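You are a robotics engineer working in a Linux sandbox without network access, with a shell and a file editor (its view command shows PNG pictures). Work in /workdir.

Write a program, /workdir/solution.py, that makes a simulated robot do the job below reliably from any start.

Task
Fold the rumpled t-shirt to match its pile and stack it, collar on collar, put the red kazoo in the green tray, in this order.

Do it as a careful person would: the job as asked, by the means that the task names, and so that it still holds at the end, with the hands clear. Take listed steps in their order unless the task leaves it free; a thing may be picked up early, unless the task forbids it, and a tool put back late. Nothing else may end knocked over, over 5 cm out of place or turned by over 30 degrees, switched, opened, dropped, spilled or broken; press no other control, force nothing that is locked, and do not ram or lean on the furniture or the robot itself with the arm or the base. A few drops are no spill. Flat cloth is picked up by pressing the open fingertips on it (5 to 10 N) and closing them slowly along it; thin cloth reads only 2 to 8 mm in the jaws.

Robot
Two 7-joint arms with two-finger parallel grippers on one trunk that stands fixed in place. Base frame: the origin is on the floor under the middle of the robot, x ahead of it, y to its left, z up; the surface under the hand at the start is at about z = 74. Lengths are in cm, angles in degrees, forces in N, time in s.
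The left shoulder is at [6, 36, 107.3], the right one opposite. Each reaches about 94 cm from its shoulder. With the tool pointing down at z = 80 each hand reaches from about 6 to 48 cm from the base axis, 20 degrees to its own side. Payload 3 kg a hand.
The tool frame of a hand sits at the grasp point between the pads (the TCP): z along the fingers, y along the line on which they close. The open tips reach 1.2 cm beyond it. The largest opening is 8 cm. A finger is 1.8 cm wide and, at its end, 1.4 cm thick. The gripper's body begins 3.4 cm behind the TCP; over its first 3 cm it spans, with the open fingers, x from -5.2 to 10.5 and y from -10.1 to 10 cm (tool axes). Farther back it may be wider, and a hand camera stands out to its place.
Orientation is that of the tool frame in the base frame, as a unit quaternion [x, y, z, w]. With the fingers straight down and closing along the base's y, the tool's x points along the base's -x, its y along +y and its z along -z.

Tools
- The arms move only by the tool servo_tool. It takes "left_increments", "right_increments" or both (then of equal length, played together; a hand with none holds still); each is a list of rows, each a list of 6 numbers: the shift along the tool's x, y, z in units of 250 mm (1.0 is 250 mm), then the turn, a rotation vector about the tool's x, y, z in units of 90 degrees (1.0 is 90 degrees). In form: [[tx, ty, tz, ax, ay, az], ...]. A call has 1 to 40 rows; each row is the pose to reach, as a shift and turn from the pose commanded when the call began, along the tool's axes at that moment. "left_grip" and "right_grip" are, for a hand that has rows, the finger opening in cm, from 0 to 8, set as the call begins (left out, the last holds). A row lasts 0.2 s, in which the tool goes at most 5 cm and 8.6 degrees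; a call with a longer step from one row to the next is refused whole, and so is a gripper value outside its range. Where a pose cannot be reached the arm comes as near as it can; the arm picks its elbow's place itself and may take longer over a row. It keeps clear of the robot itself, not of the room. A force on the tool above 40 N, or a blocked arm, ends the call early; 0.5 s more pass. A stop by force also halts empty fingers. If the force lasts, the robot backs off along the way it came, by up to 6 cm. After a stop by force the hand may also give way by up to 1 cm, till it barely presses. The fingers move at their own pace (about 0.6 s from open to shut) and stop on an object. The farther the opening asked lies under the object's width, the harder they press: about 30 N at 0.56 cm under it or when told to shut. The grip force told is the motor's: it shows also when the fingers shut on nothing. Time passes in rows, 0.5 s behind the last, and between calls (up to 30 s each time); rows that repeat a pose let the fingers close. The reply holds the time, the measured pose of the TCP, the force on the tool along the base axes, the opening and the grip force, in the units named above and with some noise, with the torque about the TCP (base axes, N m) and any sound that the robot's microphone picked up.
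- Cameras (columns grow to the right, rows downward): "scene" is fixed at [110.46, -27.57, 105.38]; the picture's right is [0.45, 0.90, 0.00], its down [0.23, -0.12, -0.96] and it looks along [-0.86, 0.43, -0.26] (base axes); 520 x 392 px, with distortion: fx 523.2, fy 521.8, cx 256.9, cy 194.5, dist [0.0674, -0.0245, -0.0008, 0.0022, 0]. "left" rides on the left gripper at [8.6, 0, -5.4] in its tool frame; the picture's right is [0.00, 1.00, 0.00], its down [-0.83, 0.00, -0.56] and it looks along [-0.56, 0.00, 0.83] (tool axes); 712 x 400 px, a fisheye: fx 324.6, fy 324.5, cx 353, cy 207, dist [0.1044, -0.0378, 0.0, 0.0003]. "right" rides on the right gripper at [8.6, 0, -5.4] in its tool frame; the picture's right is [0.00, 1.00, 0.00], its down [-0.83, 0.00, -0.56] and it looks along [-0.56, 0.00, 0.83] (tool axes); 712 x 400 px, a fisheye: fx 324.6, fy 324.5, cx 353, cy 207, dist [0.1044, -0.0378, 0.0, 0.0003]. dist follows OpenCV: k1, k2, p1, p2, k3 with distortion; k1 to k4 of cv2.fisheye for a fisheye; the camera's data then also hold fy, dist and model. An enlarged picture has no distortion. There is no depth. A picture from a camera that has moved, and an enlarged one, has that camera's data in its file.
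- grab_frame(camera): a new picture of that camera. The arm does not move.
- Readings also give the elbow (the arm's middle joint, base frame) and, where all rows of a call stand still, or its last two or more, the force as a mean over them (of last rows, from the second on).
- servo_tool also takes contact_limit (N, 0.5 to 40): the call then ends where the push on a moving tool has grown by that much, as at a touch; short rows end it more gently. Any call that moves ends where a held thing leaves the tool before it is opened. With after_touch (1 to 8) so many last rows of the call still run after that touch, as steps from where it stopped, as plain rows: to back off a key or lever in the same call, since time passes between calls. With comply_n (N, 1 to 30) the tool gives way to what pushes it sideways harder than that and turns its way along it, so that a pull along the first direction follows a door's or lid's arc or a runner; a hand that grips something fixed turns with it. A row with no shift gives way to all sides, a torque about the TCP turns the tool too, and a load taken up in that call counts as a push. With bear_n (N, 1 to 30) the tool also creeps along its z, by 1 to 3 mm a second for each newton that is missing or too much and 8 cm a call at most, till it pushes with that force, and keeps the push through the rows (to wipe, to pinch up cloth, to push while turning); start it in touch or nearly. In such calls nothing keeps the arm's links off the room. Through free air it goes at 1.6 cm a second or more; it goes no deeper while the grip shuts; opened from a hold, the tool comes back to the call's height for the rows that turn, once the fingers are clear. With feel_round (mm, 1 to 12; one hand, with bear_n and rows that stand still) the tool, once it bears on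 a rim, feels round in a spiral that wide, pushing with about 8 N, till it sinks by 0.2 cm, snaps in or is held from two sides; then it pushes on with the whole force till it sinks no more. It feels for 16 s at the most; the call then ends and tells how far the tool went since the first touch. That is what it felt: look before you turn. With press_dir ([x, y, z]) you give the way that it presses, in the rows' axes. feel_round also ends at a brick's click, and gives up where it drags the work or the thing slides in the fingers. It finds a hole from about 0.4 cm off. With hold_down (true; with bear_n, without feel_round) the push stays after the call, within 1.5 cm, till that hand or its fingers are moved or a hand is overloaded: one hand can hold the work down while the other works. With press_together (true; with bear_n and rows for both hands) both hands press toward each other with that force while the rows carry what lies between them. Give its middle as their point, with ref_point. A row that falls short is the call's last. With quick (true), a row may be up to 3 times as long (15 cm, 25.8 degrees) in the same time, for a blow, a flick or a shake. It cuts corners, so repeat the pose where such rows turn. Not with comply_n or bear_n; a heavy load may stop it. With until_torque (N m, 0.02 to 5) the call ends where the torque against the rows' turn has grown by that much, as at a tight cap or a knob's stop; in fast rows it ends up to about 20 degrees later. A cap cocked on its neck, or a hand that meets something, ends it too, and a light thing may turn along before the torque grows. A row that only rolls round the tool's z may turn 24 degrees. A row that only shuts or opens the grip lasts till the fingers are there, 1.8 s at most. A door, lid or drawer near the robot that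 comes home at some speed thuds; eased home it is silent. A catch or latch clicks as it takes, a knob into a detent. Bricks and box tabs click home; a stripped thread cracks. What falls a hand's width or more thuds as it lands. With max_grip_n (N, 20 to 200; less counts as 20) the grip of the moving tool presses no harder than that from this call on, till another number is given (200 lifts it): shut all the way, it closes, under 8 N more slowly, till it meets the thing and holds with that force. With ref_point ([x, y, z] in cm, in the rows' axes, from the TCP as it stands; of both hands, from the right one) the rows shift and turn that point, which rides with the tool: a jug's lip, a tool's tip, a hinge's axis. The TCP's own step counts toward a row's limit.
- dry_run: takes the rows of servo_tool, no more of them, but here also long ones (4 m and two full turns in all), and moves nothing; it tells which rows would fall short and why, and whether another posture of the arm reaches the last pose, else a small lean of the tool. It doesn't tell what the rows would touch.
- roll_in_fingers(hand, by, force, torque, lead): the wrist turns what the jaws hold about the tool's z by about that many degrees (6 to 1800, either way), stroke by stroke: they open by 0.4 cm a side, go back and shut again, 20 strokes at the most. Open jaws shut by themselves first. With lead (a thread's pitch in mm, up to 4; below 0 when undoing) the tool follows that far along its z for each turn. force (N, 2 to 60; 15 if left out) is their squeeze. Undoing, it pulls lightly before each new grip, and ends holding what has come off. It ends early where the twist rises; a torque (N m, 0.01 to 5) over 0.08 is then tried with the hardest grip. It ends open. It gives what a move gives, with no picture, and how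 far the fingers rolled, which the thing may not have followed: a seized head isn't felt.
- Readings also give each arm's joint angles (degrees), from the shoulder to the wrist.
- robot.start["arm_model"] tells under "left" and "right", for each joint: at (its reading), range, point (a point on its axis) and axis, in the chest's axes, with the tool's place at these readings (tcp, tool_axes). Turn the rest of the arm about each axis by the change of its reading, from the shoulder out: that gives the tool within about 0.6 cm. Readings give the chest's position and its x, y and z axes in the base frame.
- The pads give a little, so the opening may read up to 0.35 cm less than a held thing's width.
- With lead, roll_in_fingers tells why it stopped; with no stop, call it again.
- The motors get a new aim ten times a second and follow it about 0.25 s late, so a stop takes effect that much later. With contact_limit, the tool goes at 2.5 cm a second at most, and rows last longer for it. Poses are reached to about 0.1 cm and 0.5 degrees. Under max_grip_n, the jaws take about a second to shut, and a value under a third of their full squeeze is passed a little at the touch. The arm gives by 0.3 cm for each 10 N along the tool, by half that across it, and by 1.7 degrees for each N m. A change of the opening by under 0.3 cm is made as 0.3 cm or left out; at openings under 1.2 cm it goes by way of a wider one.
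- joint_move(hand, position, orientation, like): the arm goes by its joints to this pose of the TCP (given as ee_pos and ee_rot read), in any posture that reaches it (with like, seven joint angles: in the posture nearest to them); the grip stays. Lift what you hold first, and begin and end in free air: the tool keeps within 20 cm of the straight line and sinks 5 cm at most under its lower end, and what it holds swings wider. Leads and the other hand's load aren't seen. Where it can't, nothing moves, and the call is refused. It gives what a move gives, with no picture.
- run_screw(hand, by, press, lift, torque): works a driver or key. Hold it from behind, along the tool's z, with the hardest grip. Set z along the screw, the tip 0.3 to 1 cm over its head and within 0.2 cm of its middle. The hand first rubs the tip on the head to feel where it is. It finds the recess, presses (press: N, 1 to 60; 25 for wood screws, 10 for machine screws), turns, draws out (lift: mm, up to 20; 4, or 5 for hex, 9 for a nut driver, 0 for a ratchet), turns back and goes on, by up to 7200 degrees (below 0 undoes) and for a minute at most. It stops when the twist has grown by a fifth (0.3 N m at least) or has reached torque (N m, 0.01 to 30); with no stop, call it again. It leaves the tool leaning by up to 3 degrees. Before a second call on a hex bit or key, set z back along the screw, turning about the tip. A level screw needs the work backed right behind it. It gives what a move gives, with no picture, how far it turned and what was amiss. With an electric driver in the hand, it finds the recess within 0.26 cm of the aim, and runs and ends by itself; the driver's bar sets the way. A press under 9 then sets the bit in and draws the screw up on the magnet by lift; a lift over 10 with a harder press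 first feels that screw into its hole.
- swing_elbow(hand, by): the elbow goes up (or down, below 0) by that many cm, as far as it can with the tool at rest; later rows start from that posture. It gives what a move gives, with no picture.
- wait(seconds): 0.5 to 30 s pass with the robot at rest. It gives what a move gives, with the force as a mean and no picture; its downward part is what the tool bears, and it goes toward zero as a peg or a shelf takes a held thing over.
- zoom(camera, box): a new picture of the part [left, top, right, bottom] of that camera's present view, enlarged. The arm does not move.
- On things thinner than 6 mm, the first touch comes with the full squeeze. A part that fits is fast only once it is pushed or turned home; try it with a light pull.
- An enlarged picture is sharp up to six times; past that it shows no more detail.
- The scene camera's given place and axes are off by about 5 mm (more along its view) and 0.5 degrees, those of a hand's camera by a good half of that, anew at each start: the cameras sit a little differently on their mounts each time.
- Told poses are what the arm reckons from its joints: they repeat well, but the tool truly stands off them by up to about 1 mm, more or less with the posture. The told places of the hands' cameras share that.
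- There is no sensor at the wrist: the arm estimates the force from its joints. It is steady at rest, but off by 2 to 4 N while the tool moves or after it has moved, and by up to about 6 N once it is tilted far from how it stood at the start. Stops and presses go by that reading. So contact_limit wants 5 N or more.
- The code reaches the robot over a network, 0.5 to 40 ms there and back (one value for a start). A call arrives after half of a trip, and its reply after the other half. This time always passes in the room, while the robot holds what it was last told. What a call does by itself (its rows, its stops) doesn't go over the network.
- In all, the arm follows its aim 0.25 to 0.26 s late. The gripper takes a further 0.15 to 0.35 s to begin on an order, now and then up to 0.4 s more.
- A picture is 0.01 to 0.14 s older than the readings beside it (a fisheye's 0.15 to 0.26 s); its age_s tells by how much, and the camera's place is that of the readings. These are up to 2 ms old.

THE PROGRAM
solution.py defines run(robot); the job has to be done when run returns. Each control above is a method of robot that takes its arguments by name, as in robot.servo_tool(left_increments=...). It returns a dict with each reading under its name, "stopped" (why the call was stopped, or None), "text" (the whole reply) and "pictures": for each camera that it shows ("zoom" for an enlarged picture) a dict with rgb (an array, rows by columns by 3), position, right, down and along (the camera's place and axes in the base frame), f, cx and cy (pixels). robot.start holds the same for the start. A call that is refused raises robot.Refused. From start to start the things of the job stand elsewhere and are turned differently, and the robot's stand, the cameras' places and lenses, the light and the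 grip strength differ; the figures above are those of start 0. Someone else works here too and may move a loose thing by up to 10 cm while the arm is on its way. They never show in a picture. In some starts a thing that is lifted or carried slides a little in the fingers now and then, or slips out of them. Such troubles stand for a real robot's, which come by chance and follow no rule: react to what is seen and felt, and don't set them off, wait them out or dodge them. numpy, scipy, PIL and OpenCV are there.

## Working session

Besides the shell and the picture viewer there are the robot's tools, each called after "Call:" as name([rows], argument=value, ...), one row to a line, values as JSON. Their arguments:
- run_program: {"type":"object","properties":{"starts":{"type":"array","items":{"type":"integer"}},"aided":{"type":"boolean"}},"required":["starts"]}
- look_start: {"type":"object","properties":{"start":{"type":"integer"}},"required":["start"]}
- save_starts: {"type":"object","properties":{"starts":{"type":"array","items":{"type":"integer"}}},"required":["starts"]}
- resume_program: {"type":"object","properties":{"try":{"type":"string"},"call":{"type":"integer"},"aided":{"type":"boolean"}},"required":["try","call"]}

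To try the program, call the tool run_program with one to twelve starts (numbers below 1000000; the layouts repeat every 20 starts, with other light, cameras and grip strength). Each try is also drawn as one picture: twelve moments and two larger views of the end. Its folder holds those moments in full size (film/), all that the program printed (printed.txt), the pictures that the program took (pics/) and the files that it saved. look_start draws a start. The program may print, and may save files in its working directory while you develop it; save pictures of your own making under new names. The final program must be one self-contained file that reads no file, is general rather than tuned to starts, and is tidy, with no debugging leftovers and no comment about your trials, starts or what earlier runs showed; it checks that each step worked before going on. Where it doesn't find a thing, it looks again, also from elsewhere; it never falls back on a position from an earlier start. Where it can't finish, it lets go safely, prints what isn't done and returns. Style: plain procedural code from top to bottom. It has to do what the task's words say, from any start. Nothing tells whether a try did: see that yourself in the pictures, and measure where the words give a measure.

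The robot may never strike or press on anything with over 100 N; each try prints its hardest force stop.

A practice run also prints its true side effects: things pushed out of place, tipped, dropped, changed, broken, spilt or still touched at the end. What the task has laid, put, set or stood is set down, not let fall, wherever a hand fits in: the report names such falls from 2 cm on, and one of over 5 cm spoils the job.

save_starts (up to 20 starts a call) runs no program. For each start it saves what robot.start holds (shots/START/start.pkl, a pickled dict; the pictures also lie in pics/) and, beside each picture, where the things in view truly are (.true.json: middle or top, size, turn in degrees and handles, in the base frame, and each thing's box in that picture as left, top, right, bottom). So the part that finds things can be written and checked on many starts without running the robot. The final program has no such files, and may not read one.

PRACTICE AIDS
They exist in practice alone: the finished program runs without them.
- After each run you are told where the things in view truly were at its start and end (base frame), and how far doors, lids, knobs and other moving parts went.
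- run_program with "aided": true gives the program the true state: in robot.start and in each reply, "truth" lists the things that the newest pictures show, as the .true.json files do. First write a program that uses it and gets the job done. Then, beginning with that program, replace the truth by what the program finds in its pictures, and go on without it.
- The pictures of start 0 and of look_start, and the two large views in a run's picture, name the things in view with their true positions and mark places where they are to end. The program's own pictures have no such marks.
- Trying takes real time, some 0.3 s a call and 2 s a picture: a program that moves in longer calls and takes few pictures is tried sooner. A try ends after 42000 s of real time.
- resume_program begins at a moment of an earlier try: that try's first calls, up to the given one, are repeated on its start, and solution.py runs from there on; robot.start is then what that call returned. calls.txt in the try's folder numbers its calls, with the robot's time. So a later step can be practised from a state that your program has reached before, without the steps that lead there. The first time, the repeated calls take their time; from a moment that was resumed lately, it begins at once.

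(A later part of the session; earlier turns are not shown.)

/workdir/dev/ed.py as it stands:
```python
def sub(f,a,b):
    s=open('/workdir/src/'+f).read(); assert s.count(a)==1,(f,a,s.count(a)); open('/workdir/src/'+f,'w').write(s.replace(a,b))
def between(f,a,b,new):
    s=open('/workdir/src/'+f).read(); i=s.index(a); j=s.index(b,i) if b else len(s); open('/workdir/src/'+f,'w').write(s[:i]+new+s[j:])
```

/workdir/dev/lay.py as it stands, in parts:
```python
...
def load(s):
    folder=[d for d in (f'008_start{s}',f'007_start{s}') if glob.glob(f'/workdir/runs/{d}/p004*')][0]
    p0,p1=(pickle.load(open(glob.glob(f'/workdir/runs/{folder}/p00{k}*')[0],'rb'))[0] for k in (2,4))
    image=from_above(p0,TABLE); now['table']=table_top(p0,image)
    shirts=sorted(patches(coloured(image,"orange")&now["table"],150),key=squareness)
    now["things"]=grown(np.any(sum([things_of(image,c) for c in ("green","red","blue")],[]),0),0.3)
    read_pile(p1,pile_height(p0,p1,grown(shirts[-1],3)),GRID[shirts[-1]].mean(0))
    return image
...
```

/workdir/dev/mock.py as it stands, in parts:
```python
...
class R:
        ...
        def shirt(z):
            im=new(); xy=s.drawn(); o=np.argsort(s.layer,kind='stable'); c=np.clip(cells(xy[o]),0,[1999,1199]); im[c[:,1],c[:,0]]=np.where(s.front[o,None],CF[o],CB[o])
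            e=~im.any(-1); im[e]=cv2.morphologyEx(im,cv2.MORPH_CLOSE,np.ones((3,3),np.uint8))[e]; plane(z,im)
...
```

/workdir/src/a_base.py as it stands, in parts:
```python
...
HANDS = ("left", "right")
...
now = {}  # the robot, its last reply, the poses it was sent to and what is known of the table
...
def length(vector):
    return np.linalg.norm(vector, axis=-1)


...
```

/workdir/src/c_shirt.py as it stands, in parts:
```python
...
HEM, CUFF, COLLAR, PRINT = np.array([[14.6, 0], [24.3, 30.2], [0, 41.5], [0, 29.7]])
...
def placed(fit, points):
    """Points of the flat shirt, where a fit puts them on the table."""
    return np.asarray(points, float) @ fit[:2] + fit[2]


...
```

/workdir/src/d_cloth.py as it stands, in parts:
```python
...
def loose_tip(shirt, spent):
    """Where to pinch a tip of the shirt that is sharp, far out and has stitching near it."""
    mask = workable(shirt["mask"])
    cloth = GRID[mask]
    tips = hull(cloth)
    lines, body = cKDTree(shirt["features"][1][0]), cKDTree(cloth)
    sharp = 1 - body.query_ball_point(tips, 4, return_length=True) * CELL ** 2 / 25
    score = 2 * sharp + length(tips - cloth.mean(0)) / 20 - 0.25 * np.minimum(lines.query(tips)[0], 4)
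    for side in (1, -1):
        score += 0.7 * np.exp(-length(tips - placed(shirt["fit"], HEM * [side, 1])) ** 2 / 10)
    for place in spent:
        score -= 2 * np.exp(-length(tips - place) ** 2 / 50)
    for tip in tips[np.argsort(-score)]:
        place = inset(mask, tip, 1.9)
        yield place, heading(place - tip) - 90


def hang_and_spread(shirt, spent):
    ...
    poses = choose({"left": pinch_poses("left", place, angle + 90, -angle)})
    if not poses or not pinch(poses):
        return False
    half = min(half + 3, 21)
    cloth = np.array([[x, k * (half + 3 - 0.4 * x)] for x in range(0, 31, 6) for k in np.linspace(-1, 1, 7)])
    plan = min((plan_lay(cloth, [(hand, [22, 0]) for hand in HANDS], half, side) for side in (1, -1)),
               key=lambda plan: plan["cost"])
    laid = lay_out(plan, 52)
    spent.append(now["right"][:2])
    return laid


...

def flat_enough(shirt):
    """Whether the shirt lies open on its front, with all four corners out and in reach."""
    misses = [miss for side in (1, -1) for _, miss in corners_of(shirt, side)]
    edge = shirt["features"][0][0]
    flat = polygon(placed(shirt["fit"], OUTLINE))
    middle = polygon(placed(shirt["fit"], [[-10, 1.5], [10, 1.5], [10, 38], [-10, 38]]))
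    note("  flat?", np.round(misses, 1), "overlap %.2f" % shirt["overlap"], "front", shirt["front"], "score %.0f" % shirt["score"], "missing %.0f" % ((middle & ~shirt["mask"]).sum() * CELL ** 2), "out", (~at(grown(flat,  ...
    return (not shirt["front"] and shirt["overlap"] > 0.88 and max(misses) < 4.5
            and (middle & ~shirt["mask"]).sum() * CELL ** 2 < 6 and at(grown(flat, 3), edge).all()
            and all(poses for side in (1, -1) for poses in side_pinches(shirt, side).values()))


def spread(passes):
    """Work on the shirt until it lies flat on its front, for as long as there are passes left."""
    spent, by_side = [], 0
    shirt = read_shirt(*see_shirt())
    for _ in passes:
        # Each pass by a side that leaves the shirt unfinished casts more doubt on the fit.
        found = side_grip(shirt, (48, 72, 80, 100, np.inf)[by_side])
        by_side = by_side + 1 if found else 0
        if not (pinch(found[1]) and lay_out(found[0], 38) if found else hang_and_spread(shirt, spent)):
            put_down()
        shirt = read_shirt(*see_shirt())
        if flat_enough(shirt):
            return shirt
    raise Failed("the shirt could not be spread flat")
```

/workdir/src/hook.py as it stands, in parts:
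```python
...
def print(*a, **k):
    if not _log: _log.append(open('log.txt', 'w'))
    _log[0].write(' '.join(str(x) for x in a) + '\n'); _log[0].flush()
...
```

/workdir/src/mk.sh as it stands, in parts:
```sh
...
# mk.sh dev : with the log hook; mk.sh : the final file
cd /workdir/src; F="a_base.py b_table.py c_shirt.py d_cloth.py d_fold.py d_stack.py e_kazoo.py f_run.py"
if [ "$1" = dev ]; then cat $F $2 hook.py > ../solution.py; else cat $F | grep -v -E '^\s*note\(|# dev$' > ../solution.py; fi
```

```bash
cd /workdir; sed -n '/\[170\]/,/\[222\]/p' runs/017_start24/log.txt | cut -c1-260
```

```text
[170] t379.6 n7 real6 cpu0.2 pick_kazoo<put_kazoo_in_tray l[51.0,34.4,89.0] e[-0.0,-0.1,0.0] F[-0.6,0.1,1.5] g4.0/0.0 J[26,2,-23,147,2,31,-71] E[15,35,138]  
[171] PIC pick_kazoo<put_kazoo_in_tray cpu 0.0 {'centre': [50.0, -48.6, 80.3], 'corners': [[52.6, -34.8, 79.8], [37.3, -47.3, 80.1], [47.1, -60.9, 80.5], [63.5, -51.5, 79.7]], 'top_z': 82.9, 'own_corners': [[56.0, -40.3, 79.8], [58.3, -44.3, 79.9], [52.2, -44.
  kazoo (array([51.10000229, 34.80000305]), 11.320952415466309, 2.3400866985321045, 108.43494987487793) [0. 0.]
[172] t381.0 n3 real4 cpu0.3 pick_kazoo<put_kazoo_in_tray l[51.1,34.7,80.0] e[-0.0,-0.1,-0.0] F[-0.3,0.8,1.9] g4.0/0.1 J[24,18,-19,145,19,18,-84] E[23,31,135]  
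[173] t383.5 n9 real7 cpu0.0 pick_kazoo<put_kazoo_in_tray l[51.1,34.7,75.6] e[-0.0,-0.1,0.0] F[-0.2,-0.2,2.5] g4.0/0.1 J[18,26,-12,143,25,13,-88] E[27,31,132]  
[174] t384.8 n2 real5 cpu0.0 pick_kazoo<put_kazoo_in_tray l[51.1,34.7,75.6] e[-0.0,-0.1,0.0] F[-0.1,-0.3,2.6] g2.18/21.4 J[18,26,-12,143,25,13,-88] E[27,31,132]  
[175] t385.9 n3 real5 cpu0.0 pick_kazoo<put_kazoo_in_tray l[51.0,34.7,79.8] e[-0.1,-0.1,-0.0] F[1.4,0.5,-1.2] g2.18/20.8 J[23,19,-18,145,19,18,-84] E[23,32,135]  
[176] t388.0 n9 real9 cpu0.0 set_kazoo_down<put_kazoo_in_tray l[35.4,20.1,80.0] e[0.8,0.5,0.1] F[0.0,1.1,0.6] g0.0/16.1 J[43,7,-12,166,9,7,-68] E[16,29,138] ['stopped in row 9 (left hand): the held thing left the tool; the commanded pose is now the measured on
[177] t389.9 n4 real5 cpu0.0 put_kazoo_in_tray l[35.4,20.2,88.0] e[-0.1,0.1,-0.0] F[0.0,0.8,-1.9] g4.0/0.0 J[43,-14,-17,168,-10,25,-55] E[8,38,140]  
[178] t392.1 n8 real5 cpu0.0 look<see_kazoo_and_tray l[47.9,27.0,105.2] e[0.0,0.0,0.0] F[-0.8,-0.2,0.2] g7.99/0.0 J[29,-2,-19,122,4,88,9] E[13,35,139]  
[179] PIC look<see_kazoo_and_tray<put_kazoo_in_tray cpu 0.0 {'centre': [50.0, -48.6, 80.3], 'corners': [[52.6, -34.8, 79.8], [37.3, -47.3, 80.1], [47.1, -60.9, 80.5], [63.5, -51.5, 79.7]], 'top_z': 82.9, 'own_corners': [[56.0, -40.3, 79.8], [58.3, -44.3, 79.9]
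[180] t395.2 n8 real8 cpu0.3 pick_kazoo<put_kazoo_in_tray l[39.5,24.6,89.0] e[-0.0,-0.0,0.0] F[-0.2,1.4,2.0] g4.0/0.0 J[38,-13,-22,164,-10,28,-57] E[8,38,140]  
[181] PIC pick_kazoo<put_kazoo_in_tray cpu 0.0 {'centre': [50.0, -48.6, 80.3], 'corners': [[52.6, -34.8, 79.8], [37.3, -47.3, 80.1], [47.1, -60.9, 80.5], [63.5, -51.5, 79.7]], 'top_z': 82.9, 'own_corners': [[56.0, -40.3, 79.8], [58.3, -44.3, 79.9], [52.2, -44.
  kazoo (array([40.00858307, 23.89268684]), 13.165936470031738, 2.5040018558502197, 94.57393836975098) [0. 0.]
[182] t396.6 n3 real3 cpu0.3 pick_kazoo<put_kazoo_in_tray l[40.0,23.9,80.1] e[0.0,0.0,-0.0] F[0.4,-0.9,2.3] g4.0/0.0 J[40,9,-17,162,16,10,-77] E[17,30,137]  
[183] t399.1 n9 real7 cpu0.0 pick_kazoo<put_kazoo_in_tray l[40.0,23.9,75.8] e[0.0,0.0,0.2] F[0.1,1.5,0.9] g4.0/0.0 J[29,19,-4,159,26,3,-85] E[22,28,134] ['stops so far: 1, the hardest at 40 N', 'stopped in row 9 (left hand): the force on the tool passed its li
[184] t400.4 n2 real5 cpu0.0 pick_kazoo<put_kazoo_in_tray l[40.0,24.0,75.8] e[0.0,0.0,0.0] F[-0.8,0.1,2.9] g0.67/21.2 J[30,19,-4,159,26,3,-85] E[22,28,134] ['stops so far: 1, the hardest at 40 N'] 
[185] t402.2 n4 real5 cpu0.0 put_kazoo_in_tray l[40.0,24.0,83.7] e[-0.1,0.0,-0.1] F[0.4,-0.2,-0.1] g3.96/0.1 J[45,0,-26,163,0,17,-66] E[14,33,139] ['stops so far: 1, the hardest at 40 N'] 
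[186] t404.4 n8 real6 cpu0.0 look<see_kazoo_and_tray l[42.0,22.1,105.2] e[-0.0,-0.0,-0.0] F[-0.1,0.3,-1.2] g7.96/0.0 J[34,-10,-16,130,6,86,17] E[9,37,140] ['stops so far: 1, the hardest at 40 N'] 
[187] PIC look<see_kazoo_and_tray<put_kazoo_in_tray cpu 0.0 {'centre': [50.0, -48.6, 80.3], 'corners': [[52.6, -34.8, 79.8], [37.3, -47.3, 80.1], [47.1, -60.9, 80.5], [63.5, -51.5, 79.7]], 'top_z': 82.9, 'own_corners': [[56.0, -40.3, 79.8], [58.3, -44.3, 79.9]
[188] t407.2 n8 real7 cpu0.2 pick_kazoo<put_kazoo_in_tray l[39.8,24.9,89.0] e[-0.0,-0.0,0.0] F[0.9,1.4,1.4] g3.96/0.0 J[40,-13,-25,164,-12,28,-57] E[8,38,140] ['stops so far: 1, the hardest at 40 N'] 
[189] PIC pick_kazoo<put_kazoo_in_tray cpu 0.0 {'centre': [50.0, -48.6, 80.3], 'corners': [[52.6, -34.8, 79.8], [37.3, -47.3, 80.1], [47.1, -60.9, 80.5], [63.5, -51.5, 79.7]], 'top_z': 82.9, 'own_corners': [[56.0, -40.3, 79.8], [58.3, -44.3, 79.9], [52.2, -44.
  kazoo (array([39.83663559, 23.93366432]), 13.11458969116211, 2.5273959636688232, 95.7106146812439) [0. 0.]
[190] t408.6 n3 real4 cpu0.3 pick_kazoo<put_kazoo_in_tray l[39.8,24.0,80.1] e[-0.0,0.1,0.0] F[0.5,1.2,1.6] g3.96/0.1 J[43,9,-19,162,17,10,-76] E[17,29,137] ['stops so far: 1, the hardest at 40 N'] 
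[191] t411.1 n9 real8 cpu0.0 pick_kazoo<put_kazoo_in_tray l[39.9,23.9,75.8] e[0.0,-0.0,0.2] F[0.6,-1.0,2.3] g3.96/0.1 J[32,19,-5,158,30,3,-87] E[22,27,134] ['stops so far: 2, the hardest at 40 N', 'stopped in row 9 (left hand): the force on the tool passed its
[192] t412.3 n2 real3 cpu0.0 pick_kazoo<put_kazoo_in_tray l[39.9,23.9,75.9] e[-0.0,0.0,0.1] F[0.0,-1.7,5.8] g0.59/21.2 J[34,19,-6,159,29,3,-86] E[22,27,135] ['stops so far: 3, the hardest at 40 N', 'stopped in row 1 (left hand): the force on the tool passed it
[193] t414.6 n4 real7 cpu0.0 put_kazoo_in_tray l[39.8,24.0,83.8] e[-0.0,0.1,-0.1] F[1.0,0.1,-1.0] g4.0/0.0 J[50,0,-31,164,-1,16,-63] E[14,33,139] ['stops so far: 3, the hardest at 40 N'] 
[194] t416.7 n8 real5 cpu0.0 look<see_kazoo_and_tray l[42.2,22.5,105.1] e[-0.0,0.2,-0.1] F[-0.8,1.1,-0.6] g7.99/0.1 J[38,-10,-21,130,5,86,17] E[9,37,140] ['stops so far: 3, the hardest at 40 N'] 
[195] PIC look<see_kazoo_and_tray<put_kazoo_in_tray cpu 0.0 {'centre': [50.0, -48.6, 80.3], 'corners': [[52.6, -34.8, 79.8], [37.3, -47.3, 80.1], [47.1, -60.9, 80.5], [63.5, -51.5, 79.7]], 'top_z': 82.9, 'own_corners': [[56.0, -40.3, 79.8], [58.3, -44.3, 79.9]
[196] t419.5 n8 real7 cpu0.3 pick_kazoo<put_kazoo_in_tray l[39.7,25.0,88.9] e[0.0,0.1,-0.1] F[-0.2,0.7,1.0] g4.0/0.1 J[45,-13,-30,164,-13,28,-56] E[9,39,140] ['stops so far: 3, the hardest at 40 N'] 
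[197] PIC pick_kazoo<put_kazoo_in_tray cpu 0.0 {'centre': [50.0, -48.6, 80.3], 'corners': [[52.6, -34.8, 79.8], [37.3, -47.3, 80.1], [47.1, -60.9, 80.5], [63.5, -51.5, 79.7]], 'top_z': 82.9, 'own_corners': [[56.0, -40.3, 79.8], [58.3, -44.3, 79.9], [52.2, -44.
  kazoo (array([39.60200119, 23.88599968]), 13.237038612365723, 2.517301559448242, 98.13013553619385) [0. 0.]
[198] t420.9 n3 real4 cpu0.3 pick_kazoo<put_kazoo_in_tray l[39.6,24.0,80.0] e[-0.0,0.1,-0.1] F[1.2,0.7,2.3] g4.0/0.2 J[48,10,-22,162,25,10,-81] E[17,29,137] ['stops so far: 3, the hardest at 40 N'] 
[199] t423.4 n9 real7 cpu0.0 pick_kazoo<put_kazoo_in_tray l[39.6,23.9,75.8] e[-0.0,0.0,0.2] F[0.7,-0.1,2.3] g4.0/0.3 J[33,19,-5,158,39,3,-92] E[22,27,134] ['stops so far: 4, the hardest at 40 N', 'stopped in row 9 (left hand): the force on the tool passed its 
[200] t424.9 n2 real6 cpu0.0 pick_kazoo<put_kazoo_in_tray l[39.6,23.9,75.8] e[-0.0,0.0,0.0] F[1.4,-0.6,2.4] g0.67/20.9 J[34,19,-5,158,39,3,-92] E[22,27,134] ['stops so far: 4, the hardest at 40 N'] 
[201] t427.1 n4 real6 cpu0.0 put_kazoo_in_tray l[39.6,24.0,83.8] e[0.0,0.0,0.0] F[0.7,0.2,-0.5] g3.96/0.2 J[56,0,-36,164,0,16,-62] E[14,33,139] ['stops so far: 4, the hardest at 40 N'] 
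[202] t429.3 n8 real5 cpu0.0 look<see_kazoo_and_tray l[42.2,22.0,105.2] e[0.0,-0.1,0.0] F[-0.1,1.3,-0.8] g7.96/0.1 J[40,-10,-22,130,5,86,18] E[9,37,140] ['stops so far: 4, the hardest at 40 N'] 
[203] PIC look<see_kazoo_and_tray<put_kazoo_in_tray cpu 0.0 {'centre': [50.0, -48.6, 80.3], 'corners': [[52.6, -34.8, 79.8], [37.3, -47.3, 80.1], [47.1, -60.9, 80.5], [63.5, -51.5, 79.7]], 'top_z': 82.9, 'own_corners': [[56.0, -40.3, 79.8], [58.3, -44.3, 79.9]
[204] t432.2 n8 real7 cpu0.3 pick_kazoo<put_kazoo_in_tray l[39.6,24.9,89.0] e[0.0,-0.1,0.0] F[1.7,-0.5,2.5] g3.96/0.0 J[45,-14,-31,164,-15,28,-56] E[9,39,140] ['stops so far: 4, the hardest at 40 N'] 
[205] PIC pick_kazoo<put_kazoo_in_tray cpu 0.0 {'centre': [50.0, -48.6, 80.3], 'corners': [[52.6, -34.8, 79.8], [37.3, -47.3, 80.1], [47.1, -60.9, 80.5], [63.5, -51.5, 79.7]], 'top_z': 82.9, 'own_corners': [[56.0, -40.3, 79.8], [58.3, -44.3, 79.9], [52.2, -44.
  kazoo (array([39.37301636, 23.94368362]), 13.184307098388672, 2.5357460975646973, 99.0902681350708) [0. 0.]
[206] t433.6 n3 real3 cpu0.3 pick_kazoo<put_kazoo_in_tray l[39.4,24.0,80.1] e[-0.0,0.1,0.0] F[0.3,0.8,2.5] g3.96/0.1 J[49,9,-23,162,22,10,-77] E[17,29,137] ['stops so far: 4, the hardest at 40 N'] 
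[207] t436.3 n9 real7 cpu0.0 pick_kazoo<put_kazoo_in_tray l[39.5,24.0,75.8] e[0.1,0.0,0.2] F[-0.3,0.9,0.7] g3.96/0.2 J[33,19,-5,159,36,3,-88] E[22,27,134] ['stops so far: 4, the hardest at 40 N', "stopped in row 9 (left hand): the force on the tool changed by 
[208] t437.6 n2 real4 cpu0.0 pick_kazoo<put_kazoo_in_tray l[39.5,24.0,75.8] e[-0.0,0.0,0.0] F[-0.7,0.6,1.1] g0.67/20.2 J[34,19,-5,159,36,3,-88] E[22,27,134] ['stops so far: 4, the hardest at 40 N'] 
[209] t439.3 n4 real4 cpu0.0 put_kazoo_in_tray l[39.4,23.9,83.8] e[-0.1,-0.0,0.0] F[-0.2,0.3,-0.8] g3.96/0.1 J[56,-1,-37,164,-2,16,-59] E[14,34,139] ['stops so far: 4, the hardest at 40 N'] 
[210] t441.5 n8 real5 cpu0.0 look<see_kazoo_and_tray l[42.1,22.1,105.2] e[0.0,-0.1,0.0] F[-0.4,1.1,-0.6] g7.96/0.1 J[41,-10,-23,130,5,86,18] E[9,37,140] ['stops so far: 4, the hardest at 40 N'] 
[211] PIC look<see_kazoo_and_tray<put_kazoo_in_tray cpu 0.0 {'centre': [50.0, -48.6, 80.3], 'corners': [[52.6, -34.8, 79.8], [37.3, -47.3, 80.1], [47.1, -60.9, 80.5], [63.5, -51.5, 79.7]], 'top_z': 82.9, 'own_corners': [[56.0, -40.3, 79.8], [58.3, -44.3, 79.9]
[212] t444.3 n8 real7 cpu0.3 pick_kazoo<put_kazoo_in_tray l[39.2,24.9,89.0] e[-0.1,-0.0,0.0] F[0.1,0.0,1.5] g3.96/0.1 J[46,-14,-32,165,-16,29,-53] E[8,40,140] ['stops so far: 4, the hardest at 40 N'] 
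[213] PIC pick_kazoo<put_kazoo_in_tray cpu 0.0 {'centre': [50.0, -48.6, 80.3], 'corners': [[52.6, -34.8, 79.8], [37.3, -47.3, 80.1], [47.1, -60.9, 80.5], [63.5, -51.5, 79.7]], 'top_z': 82.9, 'own_corners': [[56.0, -40.3, 79.8], [58.3, -44.3, 79.9], [52.2, -44.
  kazoo (array([39.22199631, 24.04599953]), 13.208754539489746, 2.5455825328826904, 98.13012409210205) [0. 0.]
[214] t445.8 n3 real3 cpu0.3 pick_kazoo<put_kazoo_in_tray l[39.2,24.0,80.1] e[-0.1,-0.0,0.0] F[-0.3,-0.5,2.1] g3.96/0.0 J[50,9,-25,163,21,10,-77] E[16,29,137] ['stops so far: 4, the hardest at 40 N'] 
[215] t448.3 n9 real7 cpu0.0 pick_kazoo<put_kazoo_in_tray l[39.2,24.0,75.8] e[-0.1,-0.1,0.2] F[-0.4,0.5,0.5] g3.96/0.0 J[36,19,-7,158,40,3,-91] E[21,26,134] ['stops so far: 5, the hardest at 40 N', 'stopped in row 9 (left hand): the force on the tool passed it
[216] t449.8 n2 real4 cpu0.0 pick_kazoo<put_kazoo_in_tray l[39.2,24.0,75.8] e[0.0,0.0,0.0] F[-0.2,-0.1,3.3] g0.63/21.2 J[37,19,-8,158,39,3,-91] E[21,26,134] ['stops so far: 5, the hardest at 40 N'] 
[217] t451.5 n4 real5 cpu0.0 put_kazoo_in_tray l[39.1,23.9,83.8] e[-0.1,-0.0,-0.0] F[-0.4,-0.8,-0.7] g4.03/0.0 J[61,-1,-42,165,-5,16,-58] E[14,34,139] ['stops so far: 5, the hardest at 40 N'] 
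Stopped: the red kazoo could not be put in the green tray. Not done: put the red kazoo in the green tray.
[218] t453.3 n6 real5 cpu0.0  l[39.9,38.0,108.0] e[-0.1,0.0,-0.0] F[0.6,0.7,0.6] g7.99/0.0 J[26,-43,-26,152,-19,68,-16] E[-7,46,136] r[40.1,-37.9,108.1] e[0.1,0.1,0.1] F[-1.2,-0.7,-0.5] g7.99/0.0 J[-8,-38,4,153,2,65,-36] E[-7,-34,137] ['stops so far: 5, the ha
```

```bash
cd /workdir; cat > dev/kz.py <<'E'
import pickle,glob,sys,numpy as np,cv2
ims=[]
for n in (161,163,169,171,179,181):
    f=glob.glob(f'/workdir/runs/017_start24/p{n:03d}_*.pkl')[0]
    pic,T,H=pickle.load(open(f,'rb'))
    print(n,np.round(pic['position'],1),[(t['name'],{k:v for k,v in t.items() if k not in('name','box')}) for t in T if 'kazoo' in t['name'] or 'tray' in t['name']])
    ims.append(pic['rgb'])
cv2.imwrite('/workdir/dev/t.png',np.vstack([np.hstack(ims[i:i+2]) for i in (0,2,4)])[...,::-1])
E
python3 dev/kz.py; sed -n '/\[158\]/,/\[170\]/p' runs/017_start24/log.txt | cut -c1-230
```

```text
161 [ 38.7  22.2 114. ] [('red kazoo', {'centre': [48.5, 29.0, 75.3], 'size': [11.2, 2.3, 2.7], 'yaw': 107.0, 'tilt': 0, 'foot_top_z': [74.0, 76.7]}), ('green tray', {'top': [35.1, 20.1, 74.5], 'size': [15.0, 10.0], 'yaw': -92.0}), ('green tray', {'centre': [35.1, 20.1, 75.2], 'size': [16.0, 11.0, 2.5], 'yaw': -92.0, 'tilt': 0, 'foot_top_z': [74.0, 76.5]}), ('blue kazoo', {'centre': [56.3, 23.7, 75.3], 'size': [11.2, 2.3, 2.7], 'yaw': -109.0, 'tilt': 0, 'foot_top_z': [74.0, 76.7]})]
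163 [45.4 36.6 94.4] [('red kazoo', {'centre': [48.5, 29.0, 75.3], 'size': [11.2, 2.3, 2.7], 'yaw': 107.0, 'tilt': 0, 'foot_top_z': [74.0, 76.7]}), ('green tray', {'top': [35.1, 20.1, 74.5], 'size': [15.0, 10.0], 'yaw': -92.0}), ('blue kazoo', {'centre': [56.3, 23.7, 75.3], 'size': [11.2, 2.3, 2.7], 'yaw': -109.0, 'tilt': 0, 'foot_top_z': [74.0, 76.7]}), ('green tray', {'centre': [35.1, 20.1, 75.2], 'size': [16.0, 11.0, 2.5], 'yaw': -92.0, 'tilt': 0, 'foot_top_z': [74.0, 76.5]})]
169 [ 41.5  23.9 114. ] [('red kazoo', {'centre': [51.2, 34.9, 75.3], 'size': [11.2, 2.3, 2.7], 'yaw': 111.0, 'tilt': 0, 'foot_top_z': [74.0, 76.7]}), ('green tray', {'top': [35.1, 20.1, 74.5], 'size': [15.0, 10.0], 'yaw': -92.0}), ('blue kazoo', {'centre': [56.3, 23.7, 75.3], 'size': [11.2, 2.3, 2.7], 'yaw': -109.0, 'tilt': 0, 'foot_top_z': [74.0, 76.7]}), ('green tray', {'centre': [35.1, 20.1, 75.2], 'size': [16.0, 11.0, 2.5], 'yaw': -92.0, 'tilt': 0, 'foot_top_z': [74.0, 76.5]})]
171 [48.2 42.4 94.4] [('red kazoo', {'centre': [51.2, 34.9, 75.3], 'size': [11.2, 2.3, 2.7], 'yaw': 111.0, 'tilt': 0, 'foot_top_z': [74.0, 76.7]}), ('green tray', {'top': [35.1, 20.1, 74.5], 'size': [15.0, 10.0], 'yaw': -92.0}), ('blue kazoo', {'centre': [56.3, 23.7, 75.3], 'size': [11.2, 2.3, 2.7], 'yaw': -109.0, 'tilt': 0, 'foot_top_z': [74.0, 76.7]}), ('green tray', {'centre': [35.1, 20.1, 75.2], 'size': [16.0, 11.0, 2.5], 'yaw': -92.0, 'tilt': 0, 'foot_top_z': [74.0, 76.5]})]
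179 [ 42.8  26.9 114. ] [('red kazoo', {'centre': [39.9, 25.0, 77.8], 'size': [11.2, 2.3, 2.7], 'yaw': 96.0, 'tilt': 0, 'foot_top_z': [76.5, 79.2]}), ('green tray', {'top': [35.1, 20.1, 74.5], 'size': [15.0, 10.0], 'yaw': -92.0}), ('blue kazoo', {'centre': [56.3, 23.7, 75.3], 'size': [11.2, 2.3, 2.7], 'yaw': -109.0, 'tilt': 0, 'foot_top_z': [74.0, 76.7]}), ('green tray', {'centre': [35.1, 20.1, 75.2], 'size': [16.0, 11.0, 2.5], 'yaw': -92.0, 'tilt': 0, 'foot_top_z': [74.0, 76.5]})]
181 [38.4 33.  94.4] [('red kazoo', {'centre': [39.9, 25.0, 77.8], 'size': [11.2, 2.3, 2.7], 'yaw': 96.0, 'tilt': 0, 'foot_top_z': [76.5, 79.2]}), ('green tray', {'top': [35.1, 20.1, 74.5], 'size': [15.0, 10.0], 'yaw': -92.0}), ('green tray', {'centre': [35.1, 20.1, 75.2], 'size': [16.0, 11.0, 2.5], 'yaw': -92.0, 'tilt': 0, 'foot_top_z': [74.0, 76.5]}), ('blue kazoo', {'centre': [56.3, 23.7, 75.3], 'size': [11.2, 2.3, 2.7], 'yaw': -109.0, 'tilt': 0, 'foot_top_z': [74.0, 76.7]})]
[158] t359.1 n6 real6 cpu0.3 put_kazoo_in_tray r[40.0,-38.0,108.0] e[0.0,-0.0,0.0] F[-0.8,-2.4,-1.4] g7.99/0.1 J[-8,-38,4,153,3,65,-36] E[-7,-34,137]  
[159] t361.5 n6 real6 cpu0.0 look<see_kazoo_and_tray l[43.8,22.3,105.2] e[-0.0,0.0,0.0] F[1.8,0.2,1.4] g7.99/0.2 J[-57,-20,68,126,21,91,0] E[8,25,138]  
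  JOINT left [ 43.9  22.3 105.2] [43.83, 22.34, 105.15] [ 32.  -7. -16. 127.   6.  86.  15.] [10.4, 35.81, 139.7]
[160] t364.8 n0 real8 cpu0.0 look<see_kazoo_and_tray<put_kazoo_in_tray   
[161] PIC look<see_kazoo_and_tray<put_kazoo_in_tray cpu 0.0 {'centre': [50.0, -48.6, 80.3], 'corners': [[52.6, -34.8, 79.8], [37.3, -47.3, 80.1], [47.1, -60.9, 80.5], [63.5, -51.5, 79.7]], 'top_z': 82.9, 'own_corners': [[56.0, -40
[162] t367.5 n7 real8 cpu0.2 pick_kazoo<put_kazoo_in_tray l[48.1,28.5,89.0] e[-0.1,-0.1,0.0] F[-0.2,-0.3,0.9] g4.0/0.0 J[31,-1,-21,151,-1,30,-61] E[14,35,139]  
[163] PIC pick_kazoo<put_kazoo_in_tray cpu 0.0 {'centre': [50.0, -48.6, 80.3], 'corners': [[52.6, -34.8, 79.8], [37.3, -47.3, 80.1], [47.1, -60.9, 80.5], [63.5, -51.5, 79.7]], 'top_z': 82.9, 'own_corners': [[56.0, -40.3, 79.8], [5
  kazoo (array([48.40517426, 28.88031006]), 11.207887649536133, 2.3311595916748047, 104.74356460571289) [0. 0.]
[164] t368.9 n3 real3 cpu0.2 pick_kazoo<put_kazoo_in_tray l[48.4,28.9,80.0] e[-0.1,-0.0,-0.1] F[-0.5,0.2,1.3] g4.0/0.1 J[29,16,-16,149,16,16,-77] E[21,30,136]  
[165] t371.2 n9 real6 cpu0.0 pick_kazoo<put_kazoo_in_tray l[48.3,28.9,75.6] e[-0.1,-0.0,0.0] F[0.2,0.1,1.3] g4.0/0.0 J[23,24,-9,147,22,10,-82] E[25,29,133]  
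[166] t372.5 n2 real4 cpu0.0 pick_kazoo<put_kazoo_in_tray l[48.3,28.9,75.6] e[-0.1,-0.0,0.0] F[0.0,0.1,1.3] g0.0/16.4 J[23,24,-9,147,22,10,-82] E[25,29,133]  
[167] t374.9 n4 real7 cpu0.0 put_kazoo_in_tray l[48.4,28.8,83.6] e[0.0,-0.0,0.0] F[0.3,0.0,-0.3] g4.0/0.0 J[32,9,-20,150,9,21,-72] E[18,32,137]  
[168] t377.1 n8 real5 cpu0.0 look<see_kazoo_and_tray l[46.6,24.1,105.2] e[0.1,-0.1,0.0] F[-0.5,0.9,0.5] g7.99/0.0 J[31,-3,-17,123,6,88,13] E[12,35,139]  
[169] PIC look<see_kazoo_and_tray<put_kazoo_in_tray cpu 0.0 {'centre': [50.0, -48.6, 80.3], 'corners': [[52.6, -34.8, 79.8], [37.3, -47.3, 80.1], [47.1, -60.9, 80.5], [63.5, -51.5, 79.7]], 'top_z': 82.9, 'own_corners': [[56.0, -40
[170] t379.6 n7 real6 cpu0.2 pick_kazoo<put_kazoo_in_tray l[51.0,34.4,89.0] e[-0.0,-0.1,0.0] F[-0.6,0.1,1.5] g4.0/0.0 J[26,2,-23,147,2,31,-71] E[15,35,138]  
```

View /workdir/dev/t.png

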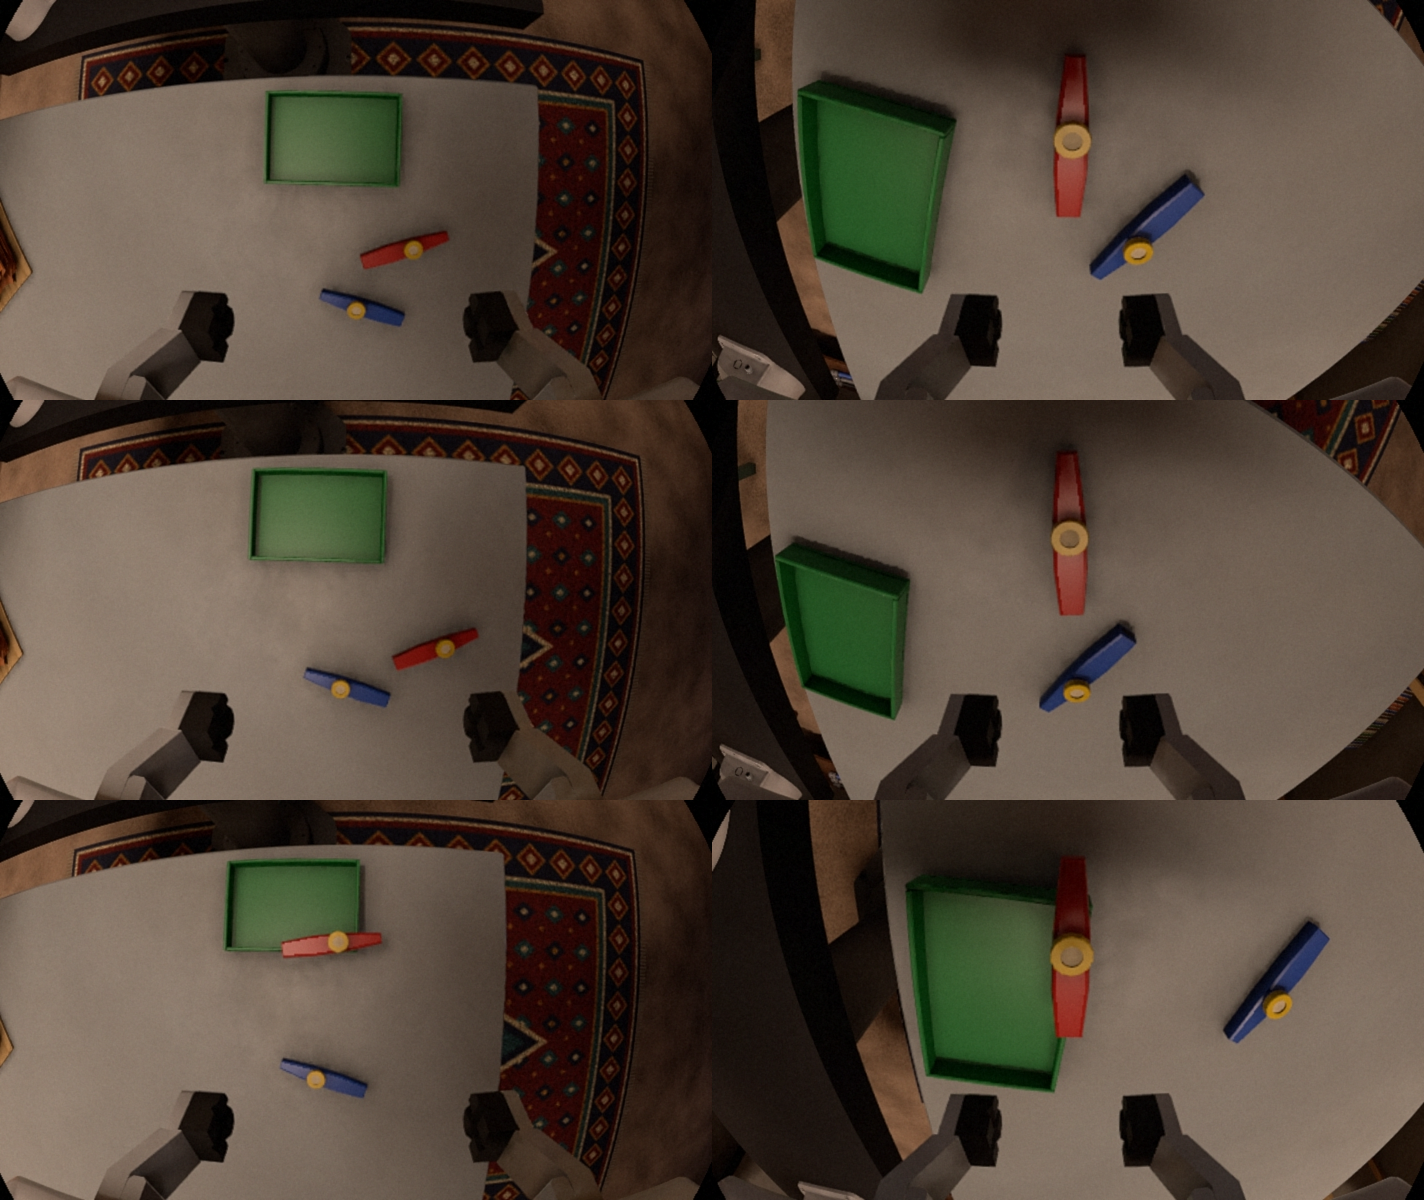

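```bash
cd /workdir; cp -r src old/src_017; cat > /tmp/e1.py <<'E'
exec(open('/workdir/dev/ed.py').read())
# 1 loose tip
sub('d_cloth.py','''    """Where to pinch a tip of the shirt that is sharp, far out and has stitching near it."""''','''    """Where to pinch a tip of the shirt that is sharp and far out, has stitching near it and may be a cuff."""''')
sub('d_cloth.py','''    for side in (1, -1):
        score += 0.7 * np.exp(-length(tips - placed(shirt["fit"], HEM * [side, 1])) ** 2 / 10)
''','''    trust = np.clip((shirt["score"] - 35) / 25, 0, 2)
    for side in (1, -1):
        score += trust * np.exp(-length(tips - placed(shirt["fit"], CUFF * [side, 1])) ** 2 / 60)
''')
sub('d_cloth.py','''    spent.append(now["right"][:2])
''','''    spent.extend(now[hand][:2] for hand in HANDS)
''')
# 2,3
sub('d_cloth.py','(48, 72, 80, 100, np.inf)','(48, 72, 115, 115, np.inf)')
sub('d_cloth.py','def flat_enough(shirt):','def flat_enough(shirt, overlap):')
sub('d_cloth.py','shirt["overlap"] > 0.88 and','shirt["overlap"] > overlap and')
E
python3 /tmp/e1.py; python3 dev/passes.py 015 017 2>&1 | cut -c1-220 | head -120
```

```text
015 0 >.21 | ^N1(.0) >.22 | ^s3(.25) ^h2(.4) >.65 | =S2(.43)h2(.43) >.93 | FOLD
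015 1 >.26 | ^N3(.37) ^H3(.36) >.35 | ^h8(.49) ^N3(.61) >.42 | ^h12(.31) ^N4(.38) >.60 | ^N4(.31) ^h2(.29) >.63 | =H2(.25)s1(.34) >.86 | =h2(.4)S2(.38) >.95 | FOLD
015 2 >.26 | ^s3(.4) ^S1(.49) >.32 | ^S1(.4) ^s2(.43) >.32 | ^s2(.36) ^S4(.49) >.36 | ^H2(.3) ^S3(.49) >.66F | =s2(.26)H1(.4) >.48F | ^H1(.23) ^S2(.43) >.65F | =s1(.33)H2(.3) >.96 | FOLD
015 3 >.19 | ^N1(.46) ^H2(.41) >.54 | ^h2(.37) ^s2(.39) >.64 | =S2(.32)h2(.39) >.93 | FOLD AGAIN >.48 | ^h2(.32) ^N5(.35) >.54 | =s2(.37)H2(.41) >.55 | =s2(.35)H3(.35) >.55 | =s2(.0)H3(.39) >.93F | =S2(.32)h4(.37) >.61 |
015 6 >.23 | ^N1(.61) ^H2(.41) >.63 | =h1(.32)S4(.26) >.82F | =H2(.26)s2(.37) >.95 | =h1(.36)S2(.34) >.91 | FOLD AGAIN >.52 | =H3(.46)S6(.36) >.75 | =h1(.37)S2(.41) >.92 | =h1(.34)S1(.36) >.93 | FOLD
015 7 >.22 | ^N1(.5) ^H1(.4) >.58 | =h1(.35)S3(.4) >.95F | =H1(.4)s2(.3) >.91 | FOLD AGAIN >.28 | ^h4(.62) ^H2(.3) >.28 | ^H2(.33) ^S2(.33) >.64F | =s1(.35)H2(.4) >.91 | AGAIN
015 9 >.29 | ^s3(.39) ^S2(.41) >.66 | =S2(.31)h2(.41) >.93 | FOLD
015 13 >.26 | ^N4(.34) ^H3(.45) >.64 | =h2(.33)S4(.27) >.94F | =H1(.38)s2(.39) >.92 | FOLD
015 14 >.22 | ^N2(.0) >.22 | ^s3(.32) ^S2(.44) >.34 | ^s1(.29) ^h1(.47) >.34 | ^H2(.4) ^S2(.36) >.50 | =s2(.32)H2(.38) >.94F | =S2(.3)h2(.36) >.93 | FOLD AGAIN >.51 | ^h3(.42) ^N5(.4) >.53F | =S7(.36)H2(.29) >.53 |
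015 16 >.21 | ^N1(.37) ^H2(.5) >.60 | =h2(.34)S4(.38) >.49 | =h2(.35)S4(.38) >.92F | =H1(.3)s2(.38) >.91 | FOLD
015 18 >.26 | ^S4(.49) ^H1(.41) >.70 | ^h7(.38) ^s2(.43) >.82 | =S2(.34)h1(.38) >.93 | FOLD
015 19 >.27 | ^N3(.35) ^h3(.44) >.46 | ^H7(.39) ^S2(.67) >.50 | =s2(.32)H6(.3) >.64 | =h4(.35)H7(.3) >.60 | =N7(.39)s3(.35) >.70 | =N8(.35)s2(.39) >.75 | >.76 | >.76 |
```

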